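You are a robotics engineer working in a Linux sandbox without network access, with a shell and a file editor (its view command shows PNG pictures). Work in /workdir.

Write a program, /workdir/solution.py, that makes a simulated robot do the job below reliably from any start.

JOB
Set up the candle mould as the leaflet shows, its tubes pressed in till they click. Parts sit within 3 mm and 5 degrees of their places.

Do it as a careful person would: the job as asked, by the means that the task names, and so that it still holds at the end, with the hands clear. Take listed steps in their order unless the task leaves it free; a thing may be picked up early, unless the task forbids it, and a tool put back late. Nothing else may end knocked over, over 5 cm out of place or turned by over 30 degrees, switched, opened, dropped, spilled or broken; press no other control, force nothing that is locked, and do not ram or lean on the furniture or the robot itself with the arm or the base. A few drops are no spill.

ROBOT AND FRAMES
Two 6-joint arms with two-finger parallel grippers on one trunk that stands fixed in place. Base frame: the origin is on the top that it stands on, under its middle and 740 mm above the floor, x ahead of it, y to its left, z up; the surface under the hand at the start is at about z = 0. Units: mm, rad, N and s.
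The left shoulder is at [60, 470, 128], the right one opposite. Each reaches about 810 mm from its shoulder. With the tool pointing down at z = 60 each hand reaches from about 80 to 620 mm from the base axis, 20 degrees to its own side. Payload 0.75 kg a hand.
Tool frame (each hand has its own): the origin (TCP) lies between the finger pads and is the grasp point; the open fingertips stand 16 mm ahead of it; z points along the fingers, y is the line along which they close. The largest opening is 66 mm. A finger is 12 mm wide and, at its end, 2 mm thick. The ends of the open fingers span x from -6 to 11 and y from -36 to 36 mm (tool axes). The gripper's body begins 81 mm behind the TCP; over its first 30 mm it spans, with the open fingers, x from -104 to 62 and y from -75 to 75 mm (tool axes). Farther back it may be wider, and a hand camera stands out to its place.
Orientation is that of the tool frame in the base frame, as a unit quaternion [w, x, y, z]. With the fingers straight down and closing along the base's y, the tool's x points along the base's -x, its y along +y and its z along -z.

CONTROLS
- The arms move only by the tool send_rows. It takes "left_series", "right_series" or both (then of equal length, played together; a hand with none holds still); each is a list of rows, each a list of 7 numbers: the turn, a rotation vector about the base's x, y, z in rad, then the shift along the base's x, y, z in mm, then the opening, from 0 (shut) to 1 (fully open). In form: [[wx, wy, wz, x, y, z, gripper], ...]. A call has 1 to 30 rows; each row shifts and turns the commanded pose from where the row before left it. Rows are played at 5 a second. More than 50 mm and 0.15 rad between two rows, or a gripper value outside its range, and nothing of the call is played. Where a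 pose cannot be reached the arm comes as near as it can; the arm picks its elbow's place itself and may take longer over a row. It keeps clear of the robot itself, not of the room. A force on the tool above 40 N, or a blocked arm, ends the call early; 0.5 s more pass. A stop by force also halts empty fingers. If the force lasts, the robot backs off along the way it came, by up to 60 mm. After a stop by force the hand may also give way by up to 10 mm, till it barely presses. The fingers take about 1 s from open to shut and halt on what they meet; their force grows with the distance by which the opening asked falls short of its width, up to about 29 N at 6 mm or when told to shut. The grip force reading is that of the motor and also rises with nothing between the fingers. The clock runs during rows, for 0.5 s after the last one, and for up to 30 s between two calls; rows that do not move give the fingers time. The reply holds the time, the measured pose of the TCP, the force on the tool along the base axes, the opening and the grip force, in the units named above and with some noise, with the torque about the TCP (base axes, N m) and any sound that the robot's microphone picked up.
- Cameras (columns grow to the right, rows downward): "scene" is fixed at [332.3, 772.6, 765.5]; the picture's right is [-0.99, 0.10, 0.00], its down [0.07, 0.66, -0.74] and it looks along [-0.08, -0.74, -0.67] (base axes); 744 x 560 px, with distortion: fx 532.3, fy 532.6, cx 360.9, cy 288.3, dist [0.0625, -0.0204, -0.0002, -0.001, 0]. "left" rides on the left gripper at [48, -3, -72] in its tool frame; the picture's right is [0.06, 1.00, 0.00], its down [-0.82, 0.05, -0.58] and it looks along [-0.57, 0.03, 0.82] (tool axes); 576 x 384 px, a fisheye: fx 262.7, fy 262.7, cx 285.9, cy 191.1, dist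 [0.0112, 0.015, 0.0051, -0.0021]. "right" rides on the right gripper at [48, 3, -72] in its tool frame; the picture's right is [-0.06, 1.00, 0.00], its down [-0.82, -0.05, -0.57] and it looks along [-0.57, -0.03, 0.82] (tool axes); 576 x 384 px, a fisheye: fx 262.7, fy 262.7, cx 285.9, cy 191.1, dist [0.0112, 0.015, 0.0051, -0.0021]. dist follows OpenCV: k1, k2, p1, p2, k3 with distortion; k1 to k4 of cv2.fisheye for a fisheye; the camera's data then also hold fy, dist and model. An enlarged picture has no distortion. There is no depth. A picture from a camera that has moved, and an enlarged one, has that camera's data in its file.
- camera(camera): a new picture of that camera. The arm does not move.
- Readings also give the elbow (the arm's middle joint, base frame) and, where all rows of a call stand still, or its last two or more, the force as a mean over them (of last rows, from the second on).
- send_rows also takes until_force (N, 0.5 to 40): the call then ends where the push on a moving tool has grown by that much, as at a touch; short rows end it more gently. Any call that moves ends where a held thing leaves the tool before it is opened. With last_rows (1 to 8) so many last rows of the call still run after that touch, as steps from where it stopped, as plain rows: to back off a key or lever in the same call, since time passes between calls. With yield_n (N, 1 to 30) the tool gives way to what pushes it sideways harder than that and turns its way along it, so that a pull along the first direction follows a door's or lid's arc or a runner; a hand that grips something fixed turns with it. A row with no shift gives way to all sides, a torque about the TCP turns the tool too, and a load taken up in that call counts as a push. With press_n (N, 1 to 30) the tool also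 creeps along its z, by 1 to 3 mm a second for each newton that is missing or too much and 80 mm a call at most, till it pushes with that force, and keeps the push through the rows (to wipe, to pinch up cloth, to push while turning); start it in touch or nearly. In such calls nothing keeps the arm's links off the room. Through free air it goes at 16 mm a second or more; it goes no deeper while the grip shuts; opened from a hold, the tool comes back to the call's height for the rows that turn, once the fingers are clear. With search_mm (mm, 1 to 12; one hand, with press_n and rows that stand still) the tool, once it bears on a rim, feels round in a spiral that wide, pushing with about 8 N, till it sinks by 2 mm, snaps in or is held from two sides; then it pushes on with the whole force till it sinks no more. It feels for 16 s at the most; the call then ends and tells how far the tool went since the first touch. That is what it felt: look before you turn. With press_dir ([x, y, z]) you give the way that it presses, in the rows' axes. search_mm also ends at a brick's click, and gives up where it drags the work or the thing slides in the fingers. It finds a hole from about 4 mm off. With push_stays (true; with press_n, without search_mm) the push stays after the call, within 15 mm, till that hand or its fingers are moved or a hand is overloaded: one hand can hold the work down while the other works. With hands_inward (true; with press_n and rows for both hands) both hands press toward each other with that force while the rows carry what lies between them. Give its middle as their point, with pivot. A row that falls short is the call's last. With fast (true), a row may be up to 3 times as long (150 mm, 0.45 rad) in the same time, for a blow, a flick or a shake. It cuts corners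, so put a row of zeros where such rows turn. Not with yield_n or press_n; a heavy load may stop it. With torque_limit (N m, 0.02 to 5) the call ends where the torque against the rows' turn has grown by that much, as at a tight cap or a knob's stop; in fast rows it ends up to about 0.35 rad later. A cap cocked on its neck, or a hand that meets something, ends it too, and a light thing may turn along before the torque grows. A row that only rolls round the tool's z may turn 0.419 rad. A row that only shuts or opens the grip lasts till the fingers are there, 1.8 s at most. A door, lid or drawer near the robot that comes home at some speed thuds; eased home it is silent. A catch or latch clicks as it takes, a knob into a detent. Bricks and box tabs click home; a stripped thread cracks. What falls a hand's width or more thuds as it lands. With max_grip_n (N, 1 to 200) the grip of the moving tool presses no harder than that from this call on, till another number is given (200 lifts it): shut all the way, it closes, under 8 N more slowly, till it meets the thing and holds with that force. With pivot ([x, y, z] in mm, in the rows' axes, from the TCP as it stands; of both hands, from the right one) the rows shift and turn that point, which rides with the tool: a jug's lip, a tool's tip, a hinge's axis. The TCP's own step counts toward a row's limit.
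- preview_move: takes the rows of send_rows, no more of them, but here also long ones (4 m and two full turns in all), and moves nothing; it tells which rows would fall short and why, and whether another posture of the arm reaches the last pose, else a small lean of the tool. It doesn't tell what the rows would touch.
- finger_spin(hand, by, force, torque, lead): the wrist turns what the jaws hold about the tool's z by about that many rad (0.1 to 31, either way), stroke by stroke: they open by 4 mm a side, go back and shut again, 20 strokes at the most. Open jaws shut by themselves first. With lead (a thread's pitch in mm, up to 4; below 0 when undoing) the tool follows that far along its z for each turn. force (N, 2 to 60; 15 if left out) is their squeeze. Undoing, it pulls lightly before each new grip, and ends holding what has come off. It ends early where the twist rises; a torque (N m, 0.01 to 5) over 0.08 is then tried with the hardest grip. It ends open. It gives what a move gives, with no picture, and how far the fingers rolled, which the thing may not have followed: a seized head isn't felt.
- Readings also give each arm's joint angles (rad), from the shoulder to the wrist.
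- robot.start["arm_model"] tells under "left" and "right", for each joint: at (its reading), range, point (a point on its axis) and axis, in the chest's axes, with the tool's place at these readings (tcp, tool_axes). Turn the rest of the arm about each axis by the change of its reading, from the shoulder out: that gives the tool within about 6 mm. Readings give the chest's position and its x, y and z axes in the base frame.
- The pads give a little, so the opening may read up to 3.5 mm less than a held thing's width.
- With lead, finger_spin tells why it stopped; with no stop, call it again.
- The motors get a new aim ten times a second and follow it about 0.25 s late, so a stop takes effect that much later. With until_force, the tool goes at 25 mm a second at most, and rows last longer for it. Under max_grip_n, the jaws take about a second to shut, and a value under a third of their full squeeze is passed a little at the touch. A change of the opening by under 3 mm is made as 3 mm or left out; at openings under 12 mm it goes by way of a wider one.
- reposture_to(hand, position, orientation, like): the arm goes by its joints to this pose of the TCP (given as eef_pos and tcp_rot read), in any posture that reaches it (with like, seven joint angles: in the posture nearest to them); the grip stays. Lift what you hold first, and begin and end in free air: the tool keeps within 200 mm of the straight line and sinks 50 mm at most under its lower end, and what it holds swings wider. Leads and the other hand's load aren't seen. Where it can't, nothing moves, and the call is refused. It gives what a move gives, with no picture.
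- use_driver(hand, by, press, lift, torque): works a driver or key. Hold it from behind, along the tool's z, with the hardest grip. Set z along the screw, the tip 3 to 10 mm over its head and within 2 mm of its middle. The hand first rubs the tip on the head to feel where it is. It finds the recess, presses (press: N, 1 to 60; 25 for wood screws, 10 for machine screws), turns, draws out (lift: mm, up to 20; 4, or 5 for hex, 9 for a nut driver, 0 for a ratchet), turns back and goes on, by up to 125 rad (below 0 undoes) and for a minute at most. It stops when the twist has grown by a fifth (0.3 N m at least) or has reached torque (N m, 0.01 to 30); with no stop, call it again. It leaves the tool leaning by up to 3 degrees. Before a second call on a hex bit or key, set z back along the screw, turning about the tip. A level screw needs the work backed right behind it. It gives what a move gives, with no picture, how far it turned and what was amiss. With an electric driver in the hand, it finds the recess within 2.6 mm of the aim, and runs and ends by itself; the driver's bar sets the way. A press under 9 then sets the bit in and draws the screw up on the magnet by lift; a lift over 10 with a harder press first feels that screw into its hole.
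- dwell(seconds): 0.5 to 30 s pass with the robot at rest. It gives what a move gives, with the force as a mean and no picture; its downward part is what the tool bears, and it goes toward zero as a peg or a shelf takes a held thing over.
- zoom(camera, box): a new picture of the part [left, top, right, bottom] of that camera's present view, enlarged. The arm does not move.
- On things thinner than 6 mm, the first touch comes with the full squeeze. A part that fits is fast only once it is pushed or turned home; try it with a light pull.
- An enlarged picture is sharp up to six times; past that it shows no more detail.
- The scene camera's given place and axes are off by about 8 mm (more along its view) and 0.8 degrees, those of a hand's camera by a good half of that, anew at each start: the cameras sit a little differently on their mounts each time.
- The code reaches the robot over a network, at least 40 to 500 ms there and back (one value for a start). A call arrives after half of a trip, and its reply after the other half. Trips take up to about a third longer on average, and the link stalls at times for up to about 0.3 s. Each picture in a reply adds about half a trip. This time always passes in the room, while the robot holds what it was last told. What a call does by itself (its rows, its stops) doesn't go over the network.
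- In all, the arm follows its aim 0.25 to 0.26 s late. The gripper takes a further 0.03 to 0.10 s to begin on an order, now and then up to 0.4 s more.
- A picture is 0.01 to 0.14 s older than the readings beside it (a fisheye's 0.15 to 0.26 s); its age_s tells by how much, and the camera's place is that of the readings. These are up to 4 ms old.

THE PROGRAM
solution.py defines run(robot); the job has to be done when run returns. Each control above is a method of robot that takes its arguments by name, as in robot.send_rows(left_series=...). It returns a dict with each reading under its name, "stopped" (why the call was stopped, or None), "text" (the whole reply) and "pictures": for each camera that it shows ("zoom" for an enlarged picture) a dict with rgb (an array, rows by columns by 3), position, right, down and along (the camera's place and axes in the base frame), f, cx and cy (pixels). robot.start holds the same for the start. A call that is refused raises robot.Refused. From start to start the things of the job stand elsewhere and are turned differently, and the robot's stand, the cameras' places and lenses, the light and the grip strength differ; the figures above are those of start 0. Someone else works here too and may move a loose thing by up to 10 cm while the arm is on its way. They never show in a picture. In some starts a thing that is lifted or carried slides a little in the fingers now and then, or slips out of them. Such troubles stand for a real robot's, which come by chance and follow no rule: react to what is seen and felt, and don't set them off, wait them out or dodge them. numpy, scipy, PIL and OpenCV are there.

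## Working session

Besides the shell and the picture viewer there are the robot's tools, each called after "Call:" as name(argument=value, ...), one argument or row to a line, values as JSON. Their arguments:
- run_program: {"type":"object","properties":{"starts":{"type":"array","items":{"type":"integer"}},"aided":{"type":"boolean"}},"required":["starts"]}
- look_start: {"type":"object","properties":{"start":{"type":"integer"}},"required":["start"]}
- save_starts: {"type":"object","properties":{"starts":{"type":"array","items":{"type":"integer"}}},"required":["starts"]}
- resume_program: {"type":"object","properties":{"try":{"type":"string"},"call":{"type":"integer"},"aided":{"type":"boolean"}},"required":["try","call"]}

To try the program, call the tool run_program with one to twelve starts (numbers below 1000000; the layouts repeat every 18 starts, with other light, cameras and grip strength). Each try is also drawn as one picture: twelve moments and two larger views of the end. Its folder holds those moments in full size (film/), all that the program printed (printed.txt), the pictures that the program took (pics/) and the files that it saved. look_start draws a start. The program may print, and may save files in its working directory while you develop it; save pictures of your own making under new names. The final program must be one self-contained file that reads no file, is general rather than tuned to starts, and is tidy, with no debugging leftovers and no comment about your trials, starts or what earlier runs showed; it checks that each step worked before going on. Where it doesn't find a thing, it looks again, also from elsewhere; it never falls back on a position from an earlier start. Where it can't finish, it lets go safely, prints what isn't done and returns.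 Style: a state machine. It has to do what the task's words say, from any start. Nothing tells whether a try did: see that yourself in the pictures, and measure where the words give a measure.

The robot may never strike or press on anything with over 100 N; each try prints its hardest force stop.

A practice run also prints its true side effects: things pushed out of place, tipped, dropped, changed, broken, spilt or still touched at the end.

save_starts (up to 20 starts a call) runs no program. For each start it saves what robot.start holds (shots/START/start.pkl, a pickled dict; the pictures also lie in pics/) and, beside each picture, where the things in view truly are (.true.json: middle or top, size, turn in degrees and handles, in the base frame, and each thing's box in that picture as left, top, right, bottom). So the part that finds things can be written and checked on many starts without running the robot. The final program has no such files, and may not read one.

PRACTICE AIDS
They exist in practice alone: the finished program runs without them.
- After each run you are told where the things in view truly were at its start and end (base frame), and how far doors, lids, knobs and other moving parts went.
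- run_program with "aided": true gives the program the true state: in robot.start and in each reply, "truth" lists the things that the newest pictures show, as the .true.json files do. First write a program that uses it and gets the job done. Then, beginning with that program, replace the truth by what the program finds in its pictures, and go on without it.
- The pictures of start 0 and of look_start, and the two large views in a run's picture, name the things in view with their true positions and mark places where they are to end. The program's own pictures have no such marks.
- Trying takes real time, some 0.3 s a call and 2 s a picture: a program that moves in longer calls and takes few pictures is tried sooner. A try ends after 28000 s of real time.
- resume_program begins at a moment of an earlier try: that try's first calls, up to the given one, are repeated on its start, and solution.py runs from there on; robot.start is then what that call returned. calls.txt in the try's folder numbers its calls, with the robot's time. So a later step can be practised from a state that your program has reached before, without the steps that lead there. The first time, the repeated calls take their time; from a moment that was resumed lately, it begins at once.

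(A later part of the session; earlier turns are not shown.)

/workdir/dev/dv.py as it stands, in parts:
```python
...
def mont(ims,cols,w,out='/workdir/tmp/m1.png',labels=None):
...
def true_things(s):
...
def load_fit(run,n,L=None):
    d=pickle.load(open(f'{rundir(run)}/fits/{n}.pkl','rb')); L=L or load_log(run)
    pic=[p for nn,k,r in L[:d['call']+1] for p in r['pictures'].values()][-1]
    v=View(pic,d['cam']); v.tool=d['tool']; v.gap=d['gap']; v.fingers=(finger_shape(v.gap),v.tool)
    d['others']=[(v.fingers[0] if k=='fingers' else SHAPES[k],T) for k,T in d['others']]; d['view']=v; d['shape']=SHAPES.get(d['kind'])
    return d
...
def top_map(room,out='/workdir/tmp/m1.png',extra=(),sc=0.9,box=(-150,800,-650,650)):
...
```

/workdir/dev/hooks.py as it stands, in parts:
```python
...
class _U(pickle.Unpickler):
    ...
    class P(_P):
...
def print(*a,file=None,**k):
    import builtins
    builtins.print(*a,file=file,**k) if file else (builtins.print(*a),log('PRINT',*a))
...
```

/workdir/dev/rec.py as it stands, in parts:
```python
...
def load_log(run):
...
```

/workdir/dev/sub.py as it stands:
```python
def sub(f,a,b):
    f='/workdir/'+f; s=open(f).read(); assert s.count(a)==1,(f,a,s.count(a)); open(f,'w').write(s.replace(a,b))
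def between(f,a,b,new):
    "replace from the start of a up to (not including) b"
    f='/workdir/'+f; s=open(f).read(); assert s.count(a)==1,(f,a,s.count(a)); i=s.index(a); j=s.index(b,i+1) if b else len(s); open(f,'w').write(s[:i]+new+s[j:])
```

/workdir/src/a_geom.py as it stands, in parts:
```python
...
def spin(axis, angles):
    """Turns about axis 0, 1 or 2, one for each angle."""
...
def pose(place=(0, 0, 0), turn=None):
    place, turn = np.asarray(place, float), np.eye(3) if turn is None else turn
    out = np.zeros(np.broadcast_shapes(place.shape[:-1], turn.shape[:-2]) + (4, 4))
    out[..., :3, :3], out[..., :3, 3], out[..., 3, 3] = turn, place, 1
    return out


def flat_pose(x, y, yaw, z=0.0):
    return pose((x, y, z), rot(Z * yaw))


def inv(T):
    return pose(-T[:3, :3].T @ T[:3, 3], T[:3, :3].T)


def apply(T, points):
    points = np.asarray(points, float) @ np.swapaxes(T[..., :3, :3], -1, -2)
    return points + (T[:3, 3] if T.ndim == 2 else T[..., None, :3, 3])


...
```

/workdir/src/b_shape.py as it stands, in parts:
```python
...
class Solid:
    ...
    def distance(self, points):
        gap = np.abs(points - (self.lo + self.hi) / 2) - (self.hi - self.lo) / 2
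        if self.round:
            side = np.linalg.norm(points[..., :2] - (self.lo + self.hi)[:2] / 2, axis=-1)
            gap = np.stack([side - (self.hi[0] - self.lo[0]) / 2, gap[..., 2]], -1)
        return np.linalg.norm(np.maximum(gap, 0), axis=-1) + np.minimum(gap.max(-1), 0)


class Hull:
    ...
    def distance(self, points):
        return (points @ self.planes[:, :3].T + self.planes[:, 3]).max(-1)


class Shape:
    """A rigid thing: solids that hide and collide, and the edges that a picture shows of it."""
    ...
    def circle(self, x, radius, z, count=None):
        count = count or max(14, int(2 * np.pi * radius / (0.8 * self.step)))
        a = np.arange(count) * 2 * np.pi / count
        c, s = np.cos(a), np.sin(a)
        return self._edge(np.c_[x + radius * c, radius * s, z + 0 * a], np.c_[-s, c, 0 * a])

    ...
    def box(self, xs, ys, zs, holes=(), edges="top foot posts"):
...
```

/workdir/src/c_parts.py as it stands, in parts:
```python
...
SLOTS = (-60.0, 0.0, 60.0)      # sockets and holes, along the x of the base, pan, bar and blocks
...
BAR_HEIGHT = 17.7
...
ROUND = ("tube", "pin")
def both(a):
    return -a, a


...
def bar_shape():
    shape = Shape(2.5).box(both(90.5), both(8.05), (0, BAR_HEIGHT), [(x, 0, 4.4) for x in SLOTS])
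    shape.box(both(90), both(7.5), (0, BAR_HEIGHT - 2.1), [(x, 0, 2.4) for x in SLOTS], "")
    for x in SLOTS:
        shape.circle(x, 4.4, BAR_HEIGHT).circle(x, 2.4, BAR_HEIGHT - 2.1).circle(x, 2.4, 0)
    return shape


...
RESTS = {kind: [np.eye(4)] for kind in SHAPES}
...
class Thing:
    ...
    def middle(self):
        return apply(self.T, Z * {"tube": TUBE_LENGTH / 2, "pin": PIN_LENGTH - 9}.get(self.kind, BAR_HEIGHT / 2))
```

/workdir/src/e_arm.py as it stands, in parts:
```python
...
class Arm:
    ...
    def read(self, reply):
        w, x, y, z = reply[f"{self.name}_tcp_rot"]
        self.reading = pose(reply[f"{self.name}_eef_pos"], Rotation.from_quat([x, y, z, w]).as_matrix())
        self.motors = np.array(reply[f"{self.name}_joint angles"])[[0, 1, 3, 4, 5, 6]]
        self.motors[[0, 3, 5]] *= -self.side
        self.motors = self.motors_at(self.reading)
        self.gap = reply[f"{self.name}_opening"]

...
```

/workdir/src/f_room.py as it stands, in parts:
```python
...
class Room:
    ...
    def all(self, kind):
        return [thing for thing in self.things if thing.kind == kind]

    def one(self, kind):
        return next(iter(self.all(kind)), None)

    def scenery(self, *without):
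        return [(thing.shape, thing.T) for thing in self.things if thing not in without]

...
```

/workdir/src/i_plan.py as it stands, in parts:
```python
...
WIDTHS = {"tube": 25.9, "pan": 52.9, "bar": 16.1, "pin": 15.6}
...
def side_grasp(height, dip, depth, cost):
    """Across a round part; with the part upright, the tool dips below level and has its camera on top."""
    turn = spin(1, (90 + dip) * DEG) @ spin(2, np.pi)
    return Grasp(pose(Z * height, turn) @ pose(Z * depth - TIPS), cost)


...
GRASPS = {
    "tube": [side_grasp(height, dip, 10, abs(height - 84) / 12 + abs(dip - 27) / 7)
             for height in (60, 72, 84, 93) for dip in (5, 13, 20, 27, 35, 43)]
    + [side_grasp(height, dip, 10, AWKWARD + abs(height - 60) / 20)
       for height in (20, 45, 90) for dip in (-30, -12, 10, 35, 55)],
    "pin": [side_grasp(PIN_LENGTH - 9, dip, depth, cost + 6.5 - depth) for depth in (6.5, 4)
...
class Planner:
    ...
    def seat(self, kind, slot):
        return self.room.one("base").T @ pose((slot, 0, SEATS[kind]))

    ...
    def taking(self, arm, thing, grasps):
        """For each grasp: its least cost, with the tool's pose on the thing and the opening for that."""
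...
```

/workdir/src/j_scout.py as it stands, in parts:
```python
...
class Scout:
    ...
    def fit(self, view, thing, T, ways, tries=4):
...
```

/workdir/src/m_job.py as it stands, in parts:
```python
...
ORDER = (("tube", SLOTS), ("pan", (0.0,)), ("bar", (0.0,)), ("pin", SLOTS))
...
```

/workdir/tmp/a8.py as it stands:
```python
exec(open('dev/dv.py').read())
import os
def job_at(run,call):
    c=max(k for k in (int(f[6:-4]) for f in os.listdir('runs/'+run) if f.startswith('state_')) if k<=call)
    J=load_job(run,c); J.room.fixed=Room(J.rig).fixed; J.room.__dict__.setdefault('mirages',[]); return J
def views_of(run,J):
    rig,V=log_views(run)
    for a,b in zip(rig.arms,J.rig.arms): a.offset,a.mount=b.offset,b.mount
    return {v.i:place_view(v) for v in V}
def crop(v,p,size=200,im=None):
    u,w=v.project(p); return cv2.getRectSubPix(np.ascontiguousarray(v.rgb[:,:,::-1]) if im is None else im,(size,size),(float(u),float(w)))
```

Call:
run_program(
  starts=[90,91,92,93,94,95],
)

```text
start 90: the program ran to its end; ended at 913 s after 411 calls; force stops 0; side effects: none; picture: runs/027_start90/film.png
truly, at the start (base frame, mm): pouring pan middle [304.0, 391.0, 13.0], turned 9.0 degrees; wick bar middle [25.0, 196.0, 9.0], turned 128.0 degrees; wick pin middle [11.0, -237.0, 79.0], turned 95.0 degrees; wick pin middle [6.0, -178.0, 79.0], turned 95.0 degrees; wick pin middle [2.0, -118.0, 79.0], turned 95.0 degrees; mould tube middle [311.0, -255.0, 14.0], turned -22.0 degrees; mould tube middle [211.0, -273.0, 14.0], turned -178.0 degrees; mould tube middle [255.0, 132.0, 14.0], turned -169.0 degrees; tube block middle [299.0, -165.0, 11.0], turned 71.0 degrees; pin block middle [7.0, -178.0, 25.0], turned 94.0 degrees
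truly, at the end (base frame, mm): pouring pan middle [190.0, 49.0, 147.0], turned -89.0 degrees; wick bar middle [190.0, 50.0, 158.0], turned -89.0 degrees; wick pin middle [58.0, -69.0, 5.0], turned -78.0 degrees; wick pin middle [191.0, -10.0, 111.0], turned 64.0 degrees; wick pin middle [190.0, 50.0, 111.0], turned 79.0 degrees; mould tube middle [190.0, -10.0, 80.0], turned -164.0 degrees; mould tube middle [190.0, 110.0, 80.0], turned 4.0 degrees; mould tube middle [190.0, 50.0, 80.0], turned -47.0 degrees; tube block middle [299.0, -165.0, 11.0], turned 71.0 degrees
take: test: turned
carry: test: let go
choose: no hand can take the pin
choose: no hand can take the pin
choose: no hand can take the pin
choose: no hand can take the pin
choose: no hand can take the pin
choose: no hand can take the pin
choose: no hand can take the pin
choose: no hand can take the pin
choose: no hand can take the pin
choose: no hand can take the pin
choose: no hand can take the pin
choose: no hand can take the pin
Not done: 1 pin(s) not set in

start 91: the program ran to its end; ended at 983 s after 425 calls; force stops 0; side effects: cm pin3 is still touched; picture: runs/027_start91/film.png
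truly, at the start (base frame, mm): pouring pan middle [328.0, 230.0, 13.0], turned -2.0 degrees; wick bar middle [145.0, 138.0, 9.0], turned 15.0 degrees; wick pin middle [99.0, -309.0, 79.0], turned 90.0 degrees; wick pin middle [99.0, -249.0, 79.0], turned 90.0 degrees; wick pin middle [99.0, -189.0, 79.0], turned 90.0 degrees; mould tube middle [164.0, -308.0, 14.0], turned 7.0 degrees; mould tube middle [267.0, -430.0, 14.0], turned 89.0 degrees; mould tube middle [-34.0, -180.0, 14.0], turned -14.0 degrees; tube block middle [220.0, -270.0, 11.0], turned 90.0 degrees; pin block middle [100.0, -250.0, 25.0], turned 90.0 degrees
truly, at the end (base frame, mm): pouring pan middle [190.0, -1.0, 147.0], turned -90.0 degrees; wick bar middle [190.0, 0.0, 158.0], turned -90.0 degrees; wick pin middle [189.0, 0.0, 111.0], turned 27.0 degrees; wick pin middle [190.0, -60.0, 111.0], turned -158.0 degrees; wick pin middle [-61.0, -12.0, 65.0], turned -4.0 degrees; mould tube middle [190.0, 0.0, 80.0], turned -92.0 degrees; mould tube middle [190.0, 60.0, 80.0], turned -105.0 degrees; mould tube middle [190.0, -60.0, 80.0], turned 95.0 degrees; leaflet middle [-190.0, 114.0, 133.0], turned 91.0 degrees; pin block middle [101.0, -252.0, 25.0], turned 90.0 degrees; tube block middle [220.0, -270.0, 11.0], turned 90.0 degrees
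take: the tube is not under the hand
take: test: turned
carry: test: let go
carry: there is no clear way
carry: there is no clear way
carry: there is no clear way
carry: there is no clear way
carry: there is no clear way
put_down: there is no clear way
put_down: there is no clear way
put_down: there is no clear way
put_down: there is no clear way
put_down: there is no clear way
put_down: there is no clear way
put_down: there is no clear way
put_down: there is no clear way
put_down: there is no clear way
put_down: there is no clear way
put_down: there is no clear way
Not done: 1 pin(s) not set in

start 92: the program ran to its end; ended at 800 s after 427 calls; force stops 0; side effects: none; picture: runs/027_start92/film.png
truly, at the start (base frame, mm): pouring pan middle [193.0, -308.0, 13.0], turned 135.0 degrees; wick bar middle [438.0, -159.0, 9.0], turned -161.0 degrees; wick pin middle [536.0, 260.0, 79.0], turned -99.0 degrees; wick pin middle [526.0, 201.0, 79.0], turned -99.0 degrees; wick pin middle [517.0, 142.0, 79.0], turned -99.0 degrees; mould tube middle [418.0, 178.0, 14.0], turned -110.0 degrees; mould tube middle [281.0, 491.0, 14.0], turned 47.0 degrees; mould tube middle [381.0, 284.0, 14.0], turned 167.0 degrees; tube block middle [280.0, 320.0, 11.0], turned -90.0 degrees; pin block middle [525.0, 202.0, 25.0], turned -99.0 degrees
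truly, at the end (base frame, mm): pouring pan middle [311.0, 50.0, 147.0], turned 90.0 degrees; wick bar middle [311.0, 51.0, 158.0], turned 90.0 degrees; wick pin middle [311.0, 51.0, 111.0], turned -62.0 degrees; wick pin middle [511.0, 99.0, 5.0], turned 53.0 degrees; wick pin middle [312.0, 111.0, 111.0], turned -56.0 degrees; mould tube middle [310.0, -10.0, 80.0], turned -42.0 degrees; mould tube middle [310.0, 110.0, 80.0], turned -15.0 degrees; mould tube middle [310.0, 50.0, 80.0], turned -30.0 degrees; tube block middle [280.0, 320.0, 11.0], turned -90.0 degrees; pin block middle [524.0, 202.0, 25.0], turned -98.0 degrees
take: test: turned
carry: test: let go
choose: no hand can take the pin
choose: no hand can take the pin
choose: no hand can take the pin
choose: no hand can take the pin
choose: no hand can take the pin
choose: no hand can take the pin
choose: no hand can take the pin
choose: no hand can take the pin
choose: no hand can take the pin
choose: no hand can take the pin
choose: no hand can take the pin
choose: no hand can take the pin
Not done: 1 pin(s) not set in

start 93: the program ran to its end; ended at 1027 s after 468 calls; force stops 0; side effects: none; picture: runs/027_start93/film.png
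truly, at the start (base frame, mm): pouring pan middle [282.0, -318.0, 13.0], turned 135.0 degrees; wick bar middle [170.0, -18.0, 9.0], turned 100.0 degrees; wick pin middle [517.0, 226.0, 79.0], turned -119.0 degrees; wick pin middle [487.0, 174.0, 79.0], turned -119.0 degrees; wick pin middle [458.0, 121.0, 79.0], turned -119.0 degrees; mould tube middle [527.0, 339.0, 14.0], turned 25.0 degrees; mould tube middle [149.0, 165.0, 14.0], turned 32.0 degrees; mould tube middle [281.0, 378.0, 14.0], turned 95.0 degrees; tube block middle [280.0, 220.0, 11.0], turned -90.0 degrees; pin block middle [487.0, 175.0, 25.0], turned -119.0 degrees; leaflet middle [691.0, -142.0, 133.0], turned -89.0 degrees
truly, at the end (base frame, mm): pouring pan middle [310.0, -51.0, 147.0], turned 90.0 degrees; wick bar middle [310.0, -52.0, 158.0], turned 90.0 degrees; wick pin middle [310.0, -52.0, 111.0], turned -104.0 degrees; wick pin middle [310.0, -112.0, 111.0], turned 145.0 degrees; wick pin middle [309.0, 8.0, 111.0], turned -87.0 degrees; mould tube middle [310.0, 10.0, 80.0], turned 55.0 degrees; mould tube middle [310.0, -110.0, 80.0], turned 179.0 degrees; mould tube middle [310.0, -50.0, 80.0], turned -14.0 degrees; tube block middle [280.0, 220.0, 11.0], turned -90.0 degrees; pin block middle [486.0, 175.0, 25.0], turned -119.0 degrees
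take: test: turned
carry: test: let go
The candle mould is set up.

start 94: the program ran to its end; ended at 1055 s after 503 calls; force stops 0; side effects: none; picture: runs/027_start94/film.png
truly, at the start (base frame, mm): pouring pan middle [198.0, -256.0, 13.0], turned 122.0 degrees; wick bar middle [387.0, -409.0, 9.0], turned 123.0 degrees; wick pin middle [387.0, 245.0, 79.0], turned -102.0 degrees; wick pin middle [374.0, 186.0, 79.0], turned -102.0 degrees; wick pin middle [362.0, 127.0, 79.0], turned -102.0 degrees; mould tube middle [148.0, -31.0, 14.0], turned -66.0 degrees; mould tube middle [253.0, 402.0, 14.0], turned 21.0 degrees; mould tube middle [243.0, -46.0, 14.0], turned -10.0 degrees; pin block middle [373.0, 187.0, 25.0], turned -102.0 degrees; tube block middle [280.0, 220.0, 11.0], turned -90.0 degrees; leaflet middle [568.0, -71.0, 133.0], turned -98.0 degrees
truly, at the end (base frame, mm): pouring pan middle [311.0, -50.0, 147.0], turned 90.0 degrees; wick bar middle [311.0, -50.0, 158.0], turned 90.0 degrees; wick pin middle [312.0, -110.0, 111.0], turned 102.0 degrees; wick pin middle [312.0, -50.0, 111.0], turned -44.0 degrees; wick pin middle [312.0, 10.0, 111.0], turned -37.0 degrees; mould tube middle [310.0, 10.0, 80.0], turned 56.0 degrees; mould tube middle [310.0, -50.0, 80.0], turned 18.0 degrees; mould tube middle [310.0, -110.0, 80.0], turned -178.0 degrees; tube block middle [280.0, 220.0, 11.0], turned -90.0 degrees; pin block middle [372.0, 188.0, 25.0], turned -102.0 degrees
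carry: stopped in row 5 (left hand): the held thing left the tool; the commanded pose is now the measured one
take: test: turned
carry: test: let go
The candle mould is set up.

start 95: the program ran to its end; ended at 895 s after 404 calls; force stops 0; side effects: none; picture: runs/027_start95/film.png
truly, at the start (base frame, mm): pouring pan middle [492.0, -353.0, 13.0], turned 157.0 degrees; wick bar middle [391.0, -218.0, 9.0], turned 167.0 degrees; wick pin middle [359.0, 306.0, 79.0], turned -67.0 degrees; wick pin middle [383.0, 251.0, 79.0], turned -67.0 degrees; wick pin middle [407.0, 196.0, 79.0], turned -67.0 degrees; mould tube middle [325.0, 101.0, 14.0], turned -83.0 degrees; mould tube middle [164.0, -2.0, 14.0], turned -53.0 degrees; mould tube middle [185.0, 186.0, 14.0], turned 163.0 degrees; tube block middle [280.0, 220.0, 11.0], turned -90.0 degrees; pin block middle [381.0, 251.0, 25.0], turned -67.0 degrees; leaflet middle [667.0, -29.0, 133.0], turned -77.0 degrees
truly, at the end (base frame, mm): pouring pan middle [311.0, -50.0, 147.0], turned 90.0 degrees; wick bar middle [311.0, -50.0, 158.0], turned -90.0 degrees; wick pin middle [312.0, 10.0, 111.0], turned -60.0 degrees; wick pin middle [312.0, -50.0, 111.0], turned -179.0 degrees; wick pin middle [371.0, 12.0, 5.0], turned 21.0 degrees; mould tube middle [310.0, 10.0, 80.0], turned 161.0 degrees; mould tube middle [310.0, -110.0, 80.0], turned -29.0 degrees; mould tube middle [310.0, -50.0, 80.0], turned 89.0 degrees; pin block middle [382.0, 252.0, 25.0], turned -67.0 degrees; tube block middle [280.0, 220.0, 11.0], turned -90.0 degrees
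take: test: turned
carry: test: let go
choose: no hand can take the pin
choose: no hand can take the pin
choose: no hand can take the pin
choose: no hand can take the pin
choose: no hand can take the pin
choose: no hand can take the pin
choose: no hand can take the pin
choose: no hand can take the pin
choose: no hand can take the pin
choose: no hand can take the pin
choose: no hand can take the pin
Not done: 1 pin(s) not set in
```

```bash
cd /workdir; grep -c ">> hand_over" runs/027*/out.txt; grep -h -A3 "TURNED" runs/027*/out.txt | grep TURNED; for r in runs/027*; do grep -A200 TURNED $r/out.txt | grep "examine [pb]a" | head -4 | cut -c1-60 | tr '\n' '|'; echo; done; cat > tmp/a9.py <<'E'
exec(open('tmp/a8.py').read())
import re
ims=[]
for run in ('027_start90','027_start92','027_start95','027_start91'):
    txt=open(f'runs/{run}/out.txt').read(); n=int(re.findall(r'\[(\d+)\] PRINT (?:choose: no hand|carry: there is)',txt)[0])
    J=job_at(run,n); pin=[t for t in J.room.all('pin') if t.slot is None and not t.upright][0]; print(run,n,pin.middle,pin.T[:3,3])
    m=pin.middle; im=top_map(J.room,None,sc=1.3,box=(m[0]-200,m[0]+200,m[1]-200,m[1]+200)); ims.append(im)
    V=views_of(run,J); v=[v for i,v in V.items() if i<=n and v.kind=='camera'][-1]; ims.append(crop(v,m,260))
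mont(ims,4,380)
E
python3 tmp/a9.py
```

```text
runs/027_start90/out.txt:1
runs/027_start91/out.txt:1
runs/027_start92/out.txt:0
runs/027_start93/out.txt:1
runs/027_start94/out.txt:1
runs/027_start95/out.txt:0
[243]    TURNED [ 420. -360.    8.]
[218]    TURNED [ 420. -210.   16.]
[250]    TURNED [450. 450.   9.]
[255]    TURNED [390. 420.  16.]
[307]    TURNED [360. 450.   8.]
[209]    TURNED [150. 240.   9.]
[249]    fit66 examine bar 0.33 n276 m0.27 [ 0.   0.   0.   |[249]    fit67 examine bar 0.98 n204 m0.71 [ 0.  -0.   0.  -|[249]    fit68 examine bar 0.98 n210 m0.71 [ 0.   0.   0.  -|[249]    fit69 examine bar 0.38 n234 m0.31 [-0.   0.   0.   |
[223]    fit58 examine pan 0.30 n709 m0.23 [ 0.   0.  -0.  -|[223]    fit59 examine pan 0.88 n333 m0.60 [ 0.   0.   0.   |[274]    fit74 examine bar 0.95 n278 m0.75 [ 0.   0.  -0.  -|[274]    fit75 examine bar 0.97 n210 m0.54 [  0.   -0.   -0.|
[256]    fit68 examine bar 0.97 n276 m0.78 [ 0.   0.  -0.  -|[256]    fit69 examine bar 0.97 n210 m0.51 [ -0.   -0.   -0.|[256]    fit70 examine bar 0.97 n210 m0.51 [  0.   -0.   -0.|[256]    fit71 examine bar 0.97 n234 m0.78 [ 0.   0.  -0.  -|
[260]    fit57 examine pan 0.47 n710 m0.21 [ 0.   0.   0.2 -|[260]    fit58 examine pan 0.94 n321 m0.65 [ 0.   0.   0.2 -|[304]    fit73 examine bar 0.98 n278 m0.80 [ 0.   0.  -0.4  |[304]    fit74 examine bar 0.71 n222 m0.54 [ 0.  -0.  -0.4  |
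[313]    fit79 examine bar 0.34 n278 m0.28 [ 0.   0.   0.2 -|[313]    fit80 examine bar 0.99 n202 m0.70 [ 0.  -0.   0.2 -|[313]    fit81 examine bar 0.99 n214 m0.70 [ 0.   0.   0.2 -|[313]    fit82 examine bar 0.40 n236 m0.32 [ 0.   0.   0.2 -|
[215]    fit61 examine bar 0.97 n278 m0.77 [ 0.   0.  -0.  -|[215]    fit62 examine bar 0.97 n210 m0.57 [ -0.   -0.   -0.|[215]    fit63 examine bar 0.97 n204 m0.56 [  0.   -0.   -0.|[215]    fit64 examine bar 0.96 n236 m0.76 [ 0.   0.  -0.  -|
027_start90 387 [ -6.29 -83.85  10.66] [128.37 -50.     4.35]
027_start92 403 [560.26  66.11   7.77] [450.31 150.92   1.47]
027_start95 383 [384.96 -53.57   7.9 ] [360.5   83.12   1.59]
027_start91 421 [-61.19 -77.15   8.98] [-57.67  61.69   3.24]
```

View /workdir/tmp/m1.png

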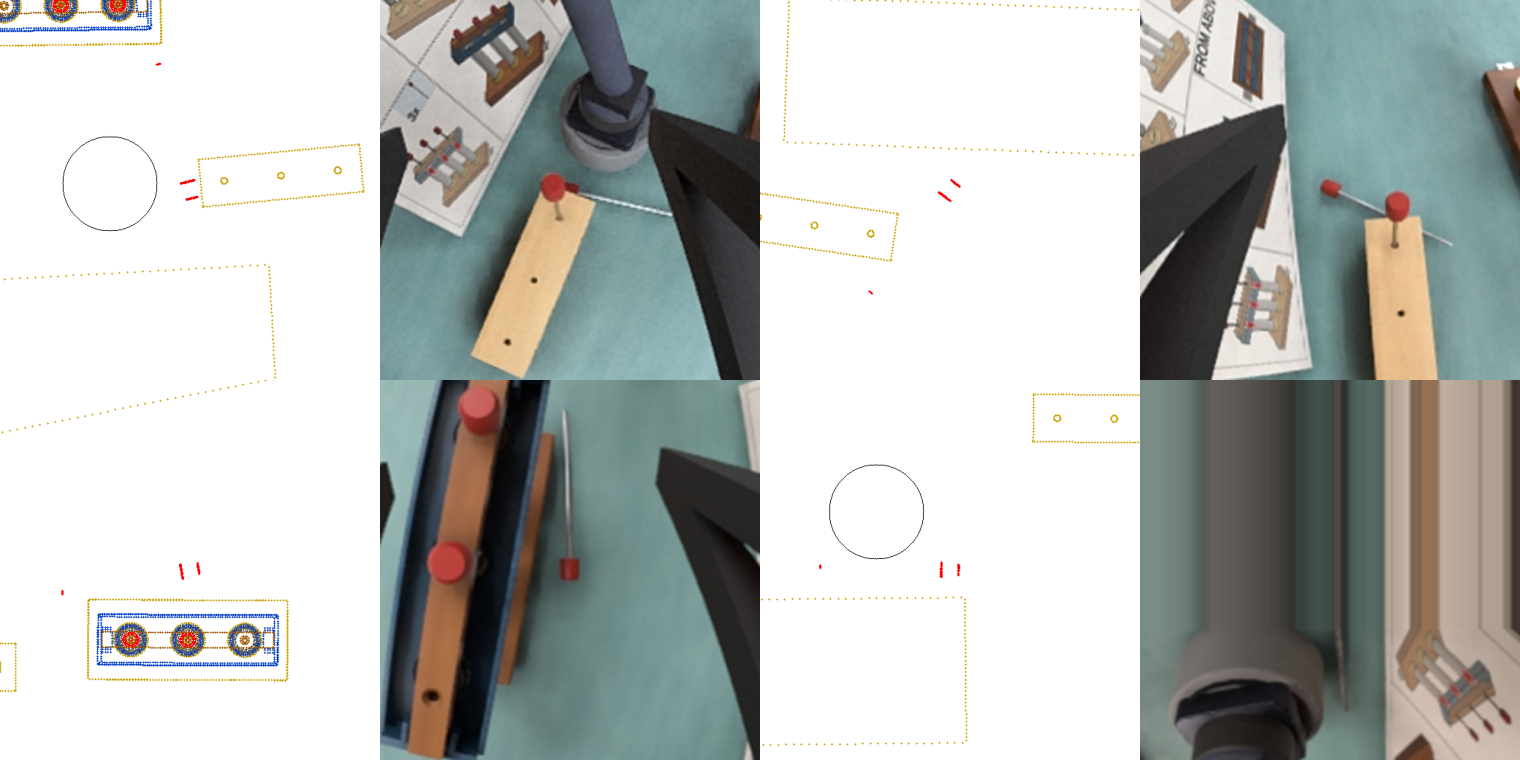

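```bash
cd /workdir; cat > tmp/a9.py <<'E'
exec(open('tmp/a8.py').read())
ims=[]
for run,ns in (('027_start92',(68,)),('027_start95',(61,))):
    L=load_log(run)
    import re
    txt=open(f'runs/{run}/out.txt').read()
    first=int(re.findall(r'fit(\d+) examine bar',txt)[0])
    for n in (first,*ns):
        d=load_fit(run,n,L); v=d['view']; ims.append(np.ascontiguousarray(v.rgb[:,:,::-1]))
mont(ims,4,380)
E
python3 tmp/a9.py; grep -A12 "TURNED" runs/027_start92/out.txt | head -3; grep -B32 "TURNED" runs/027_start92/out.txt | grep -v settle | cut -c1-120 | tail -18
```

```text
[250]    TURNED [450. 450.   9.]
[250] PRINT take: test: turned
[250] >> recover 516s c3 
[211]    fit54 measure stand 0.97 n205 m0.73 [-0.1 -0.   0.1 -1.3 -3.1 -1.2]
[211]    fit55 inspect pan 0.86 n547 m0.59 [-0.2 -0.1  0.1  0.2  0.3  0.8]
[211]    fit56 inspect pan 0.86 n546 m0.60 [-0.2 -0.2  0.1  0.2  0.3  0.8]
[211]    inspect True pan 
[211] >> choose 424s c3 
[213]    fit57 examine bar 0.99 n278 m0.75 [ 0.   0.   0.2 -1.3 -1.   0.9]
[213]    fit58 examine bar 0.97 n228 m0.44 [  0.    0.    0.1   3.7   0.6 -15.4]
[213]    fit59 examine bar 0.97 n210 m0.42 [  0.   -0.    0.1   3.6   0.6 -15.1]
[213]    fit60 examine bar 0.98 n236 m0.75 [ 0.   0.   0.2 -1.3 -1.   0.3]
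[213] >> take 429s c3 ('right', 'bar', array([ 439., -155.,   10.]), 0.0, np.float64(10.2), np.float64(36.1))
[219]    fit61 measure bar 0.98 n225 m0.71 [ 0.1 -0.  -0.1 -0.4  0.5 -1. ]
[221]    fit62 measure bar 0.99 n254 m0.71 [-0.   0.1 -0.1  0.1 -0.3  0.1]
[228]    fit63 measure_held bar 0.95 n188 m0.66 [ 0.2  0.5  0.1  0.4 -0.  -0.4]
[231]    fit64 measure_held bar 0.93 n187 m0.56 [ 0.2 -0.3  0.3 -0.4 -0.4 -0.3]
[235]    fit65 measure bar 0.96 n289 m0.66 [-0.3  0.3 -0.3  1.2  1.7  1.2]
[237]    fit66 measure bar 0.93 n218 m0.61 [-0.  -0.   0.1 -0.1  0.5 -0.8]
[245]    fit67 measure_held bar 0.92 n223 m0.60 [-0.3  0.1 -0.1  0.5  0.2 -0.1]
[250]    TURNED [450. 450.   9.]
```

View /workdir/tmp/m1.png

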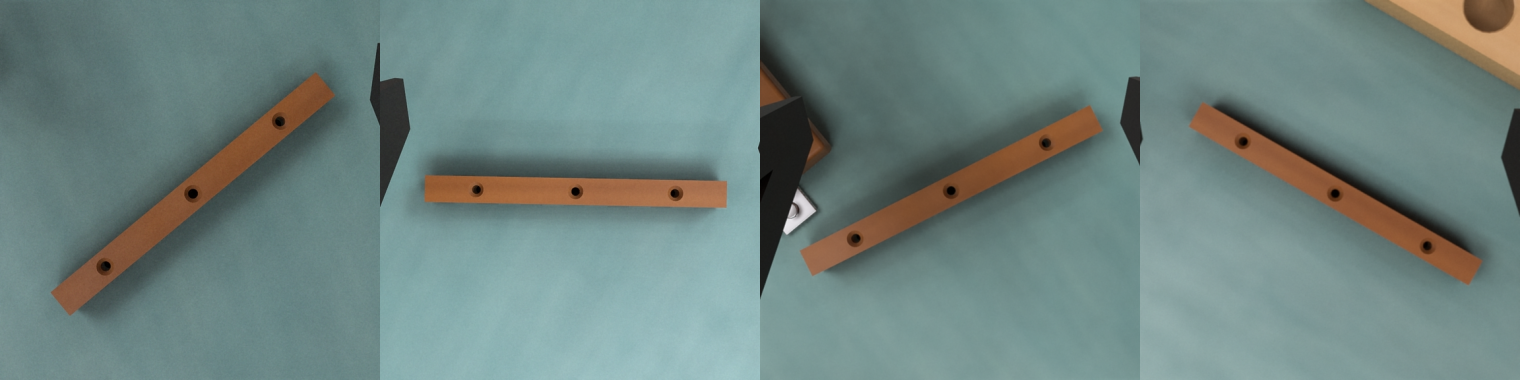

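```bash
cd /workdir; python3 - <<'E'
import sys; sys.path.insert(0,'dev')
from sub import *
between('src/c_parts.py','def bar_shape():','def pin_shape','''def bar_shape():
    shape = Shape(2.5).box(both(90.5), both(8.05), (0, BAR_HEIGHT), [(x, 0, 4.4) for x in SLOTS])
    shape.box(both(90), both(7.5), (2.1, BAR_HEIGHT - 2.1), [(x, 0, 2.4) for x in SLOTS], "")
    for x in SLOTS:
        for radius, z in ((4.4, 0), (2.4, 2.1), (2.4, BAR_HEIGHT - 2.1), (4.4, BAR_HEIGHT)):
            shape.circle(x, radius, z)
    return shape


''')
between('src/c_parts.py','RESTS["bar"] += [','MAST =','''RESTS["bar"].append(pose((0, BAR_HEIGHT / 2, 8.05), spin(0, np.pi / 2)))
''')
E
cat > tmp/mc.py <<'E'
exec(open('tmp/a8.py').read())
RUNS={s%18:f'{b}_start{s}' for b,ss in (('024',range(72,78)),('025',range(78,84)),('026',range(84,90))) for s in ss}
def scenes(kind,n,seed=0):
    rng=np.random.default_rng(seed)
    for lay,run in RUNS.items():
        c=min(int(f[6:-4]) for f in os.listdir('runs/'+run) if f.startswith('state_'))
        for k in range(n):
            J=job_at(run,c); R=J.room; P=J.planner
            if lay==10: R.things=[t for t in R.things if t.kind not in('tube','leaflet')]+[t for t in true_things(10) if t.kind in('tube','leaflet')]
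            if lay in(6,11): R.things=[t for t in R.things if t.kind!='tube']+[t for t in true_things(lay) if t.kind=='tube']
            for kd,slots in ORDER:
                ths=R.all(kd); rng.shuffle(ths); sl=list(rng.permutation(slots)); m=len(slots) if kd!=kind else rng.integers(len(slots))
                for t,s in list(zip(ths,sl))[:m]: t.T,t.slot=P.seat(kd,s),float(s)
                if kd==kind: th=ths[m]; break
            a,b=th.middle[:2],R.one('base').middle[:2]; R.things.remove(th)
            while True:
                p=a+(b-a)*rng.uniform(0,1)**1.5+rng.normal(0,45,2); th.T=flat_pose(*p,rng.uniform(0,6.3))@RESTS[kind][rng.integers(len(RESTS[kind]))]
                pts=apply(th.T,np.vstack([th.shape.points,np.outer(np.arange(0,120,5),Z)*(kind in ROUND)]))
                if min(sh.distance(apply(inv(T),pts)).min() for sh,T in R.fixed+R.scenery())>(2 if kind=='pin' else 0): break
            R.things.append(th); yield lay,J,th
def mc(kind,n):
    out=[]
    for lay,J,th in scenes(kind,n):
        c=[c for arm in J.rig.arms for c,*_ in J.planner.taking(arm,th,GRASPS[kind])]; out.append(min(c))
    out=np.array(out); print(kind,'graspable',np.isfinite(out).mean().round(2),'cheap',(out<25).mean().round(2),len(out),flush=True); return out
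if __name__=='__main__':
    for kind in sys.argv[1:]: mc(kind,6)
E
(python3 tmp/mc.py pin bar > tmp/o1.txt &  python3 tmp/mc.py tube pan > tmp/o2.txt; wait); cat tmp/o1.txt tmp/o2.txt
```

```text
pin graspable 0.69 cheap 0.67 108
bar graspable 0.97 cheap 0.94 108
tube graspable 0.96 cheap 0.96 108
pan graspable 1.0 cheap 1.0 108
```

```bash
cd /workdir; cat > tmp/mc2.py <<'E'
exec(open('tmp/mc.py').read().split("if __name__")[0])
head=GRASPS['pin']; res=[]
sets={'head':(15.6,head),
 'head+':(15.6,[side_grasp(139,dip,d,0) for dip in(-45,-30,-15,0,20,40,55) for d in(2,4)]),
 'shaft':(3.8,[side_grasp(h,dip,d,0) for h in(60,90,120) for dip in(-30,0,30) for d in(3,)]),
 'shaft2':(3.8,[side_grasp(h,dip,d,0) for h in(15,40,65,90,120) for dip in(-45,-25,0,25,45) for d in(1.5,3)])}
for lay,J,th in scenes('pin',int(sys.argv[1]),int(sys.argv[2])):
    r=[]
    for k,(w,g) in sets.items():
        WIDTHS['pin']=w; r.append(min(c for arm in J.rig.arms for c,*_ in J.planner.taking(arm,th,g)))
    res.append(r)
    if not np.isfinite(r).any(): print(lay,th.middle.round(),th.T[:3,3].round(),[t.kind for t in J.room.things if t is not th and t.slot is None and t.shape.distance(apply(inv(t.T)@th.T,th.shape.points)).min()<40], 'base',round(J.room.one('base').shape.distance(apply(inv(J.room.one('base').T)@th.T,th.shape.points)).min()))
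ok=np.isfinite(res); print(ok.mean(0).round(2),np.logical_or.accumulate(ok,1).mean(0).round(2))
E
(python3 tmp/mc2.py 4 0 > tmp/o1.txt &  python3 tmp/mc2.py 4 1 > tmp/o2.txt; wait); cat tmp/o1.txt tmp/o2.txt
```

```text
6 [383. 205.   8.] [385.  66.   2.] ['base', 'pin block'] base 35
[0.61 0.72 0.79 0.97] [0.61 0.72 0.85 0.99]
0 [ 76. -40.   8.] [131.  87.   2.] ['base'] base 15
9 [568. 175.   8.] [496.  57.   2.] ['pin block', 'pin'] base 142
[0.74 0.85 0.83 0.97] [0.74 0.85 0.94 0.97]
```

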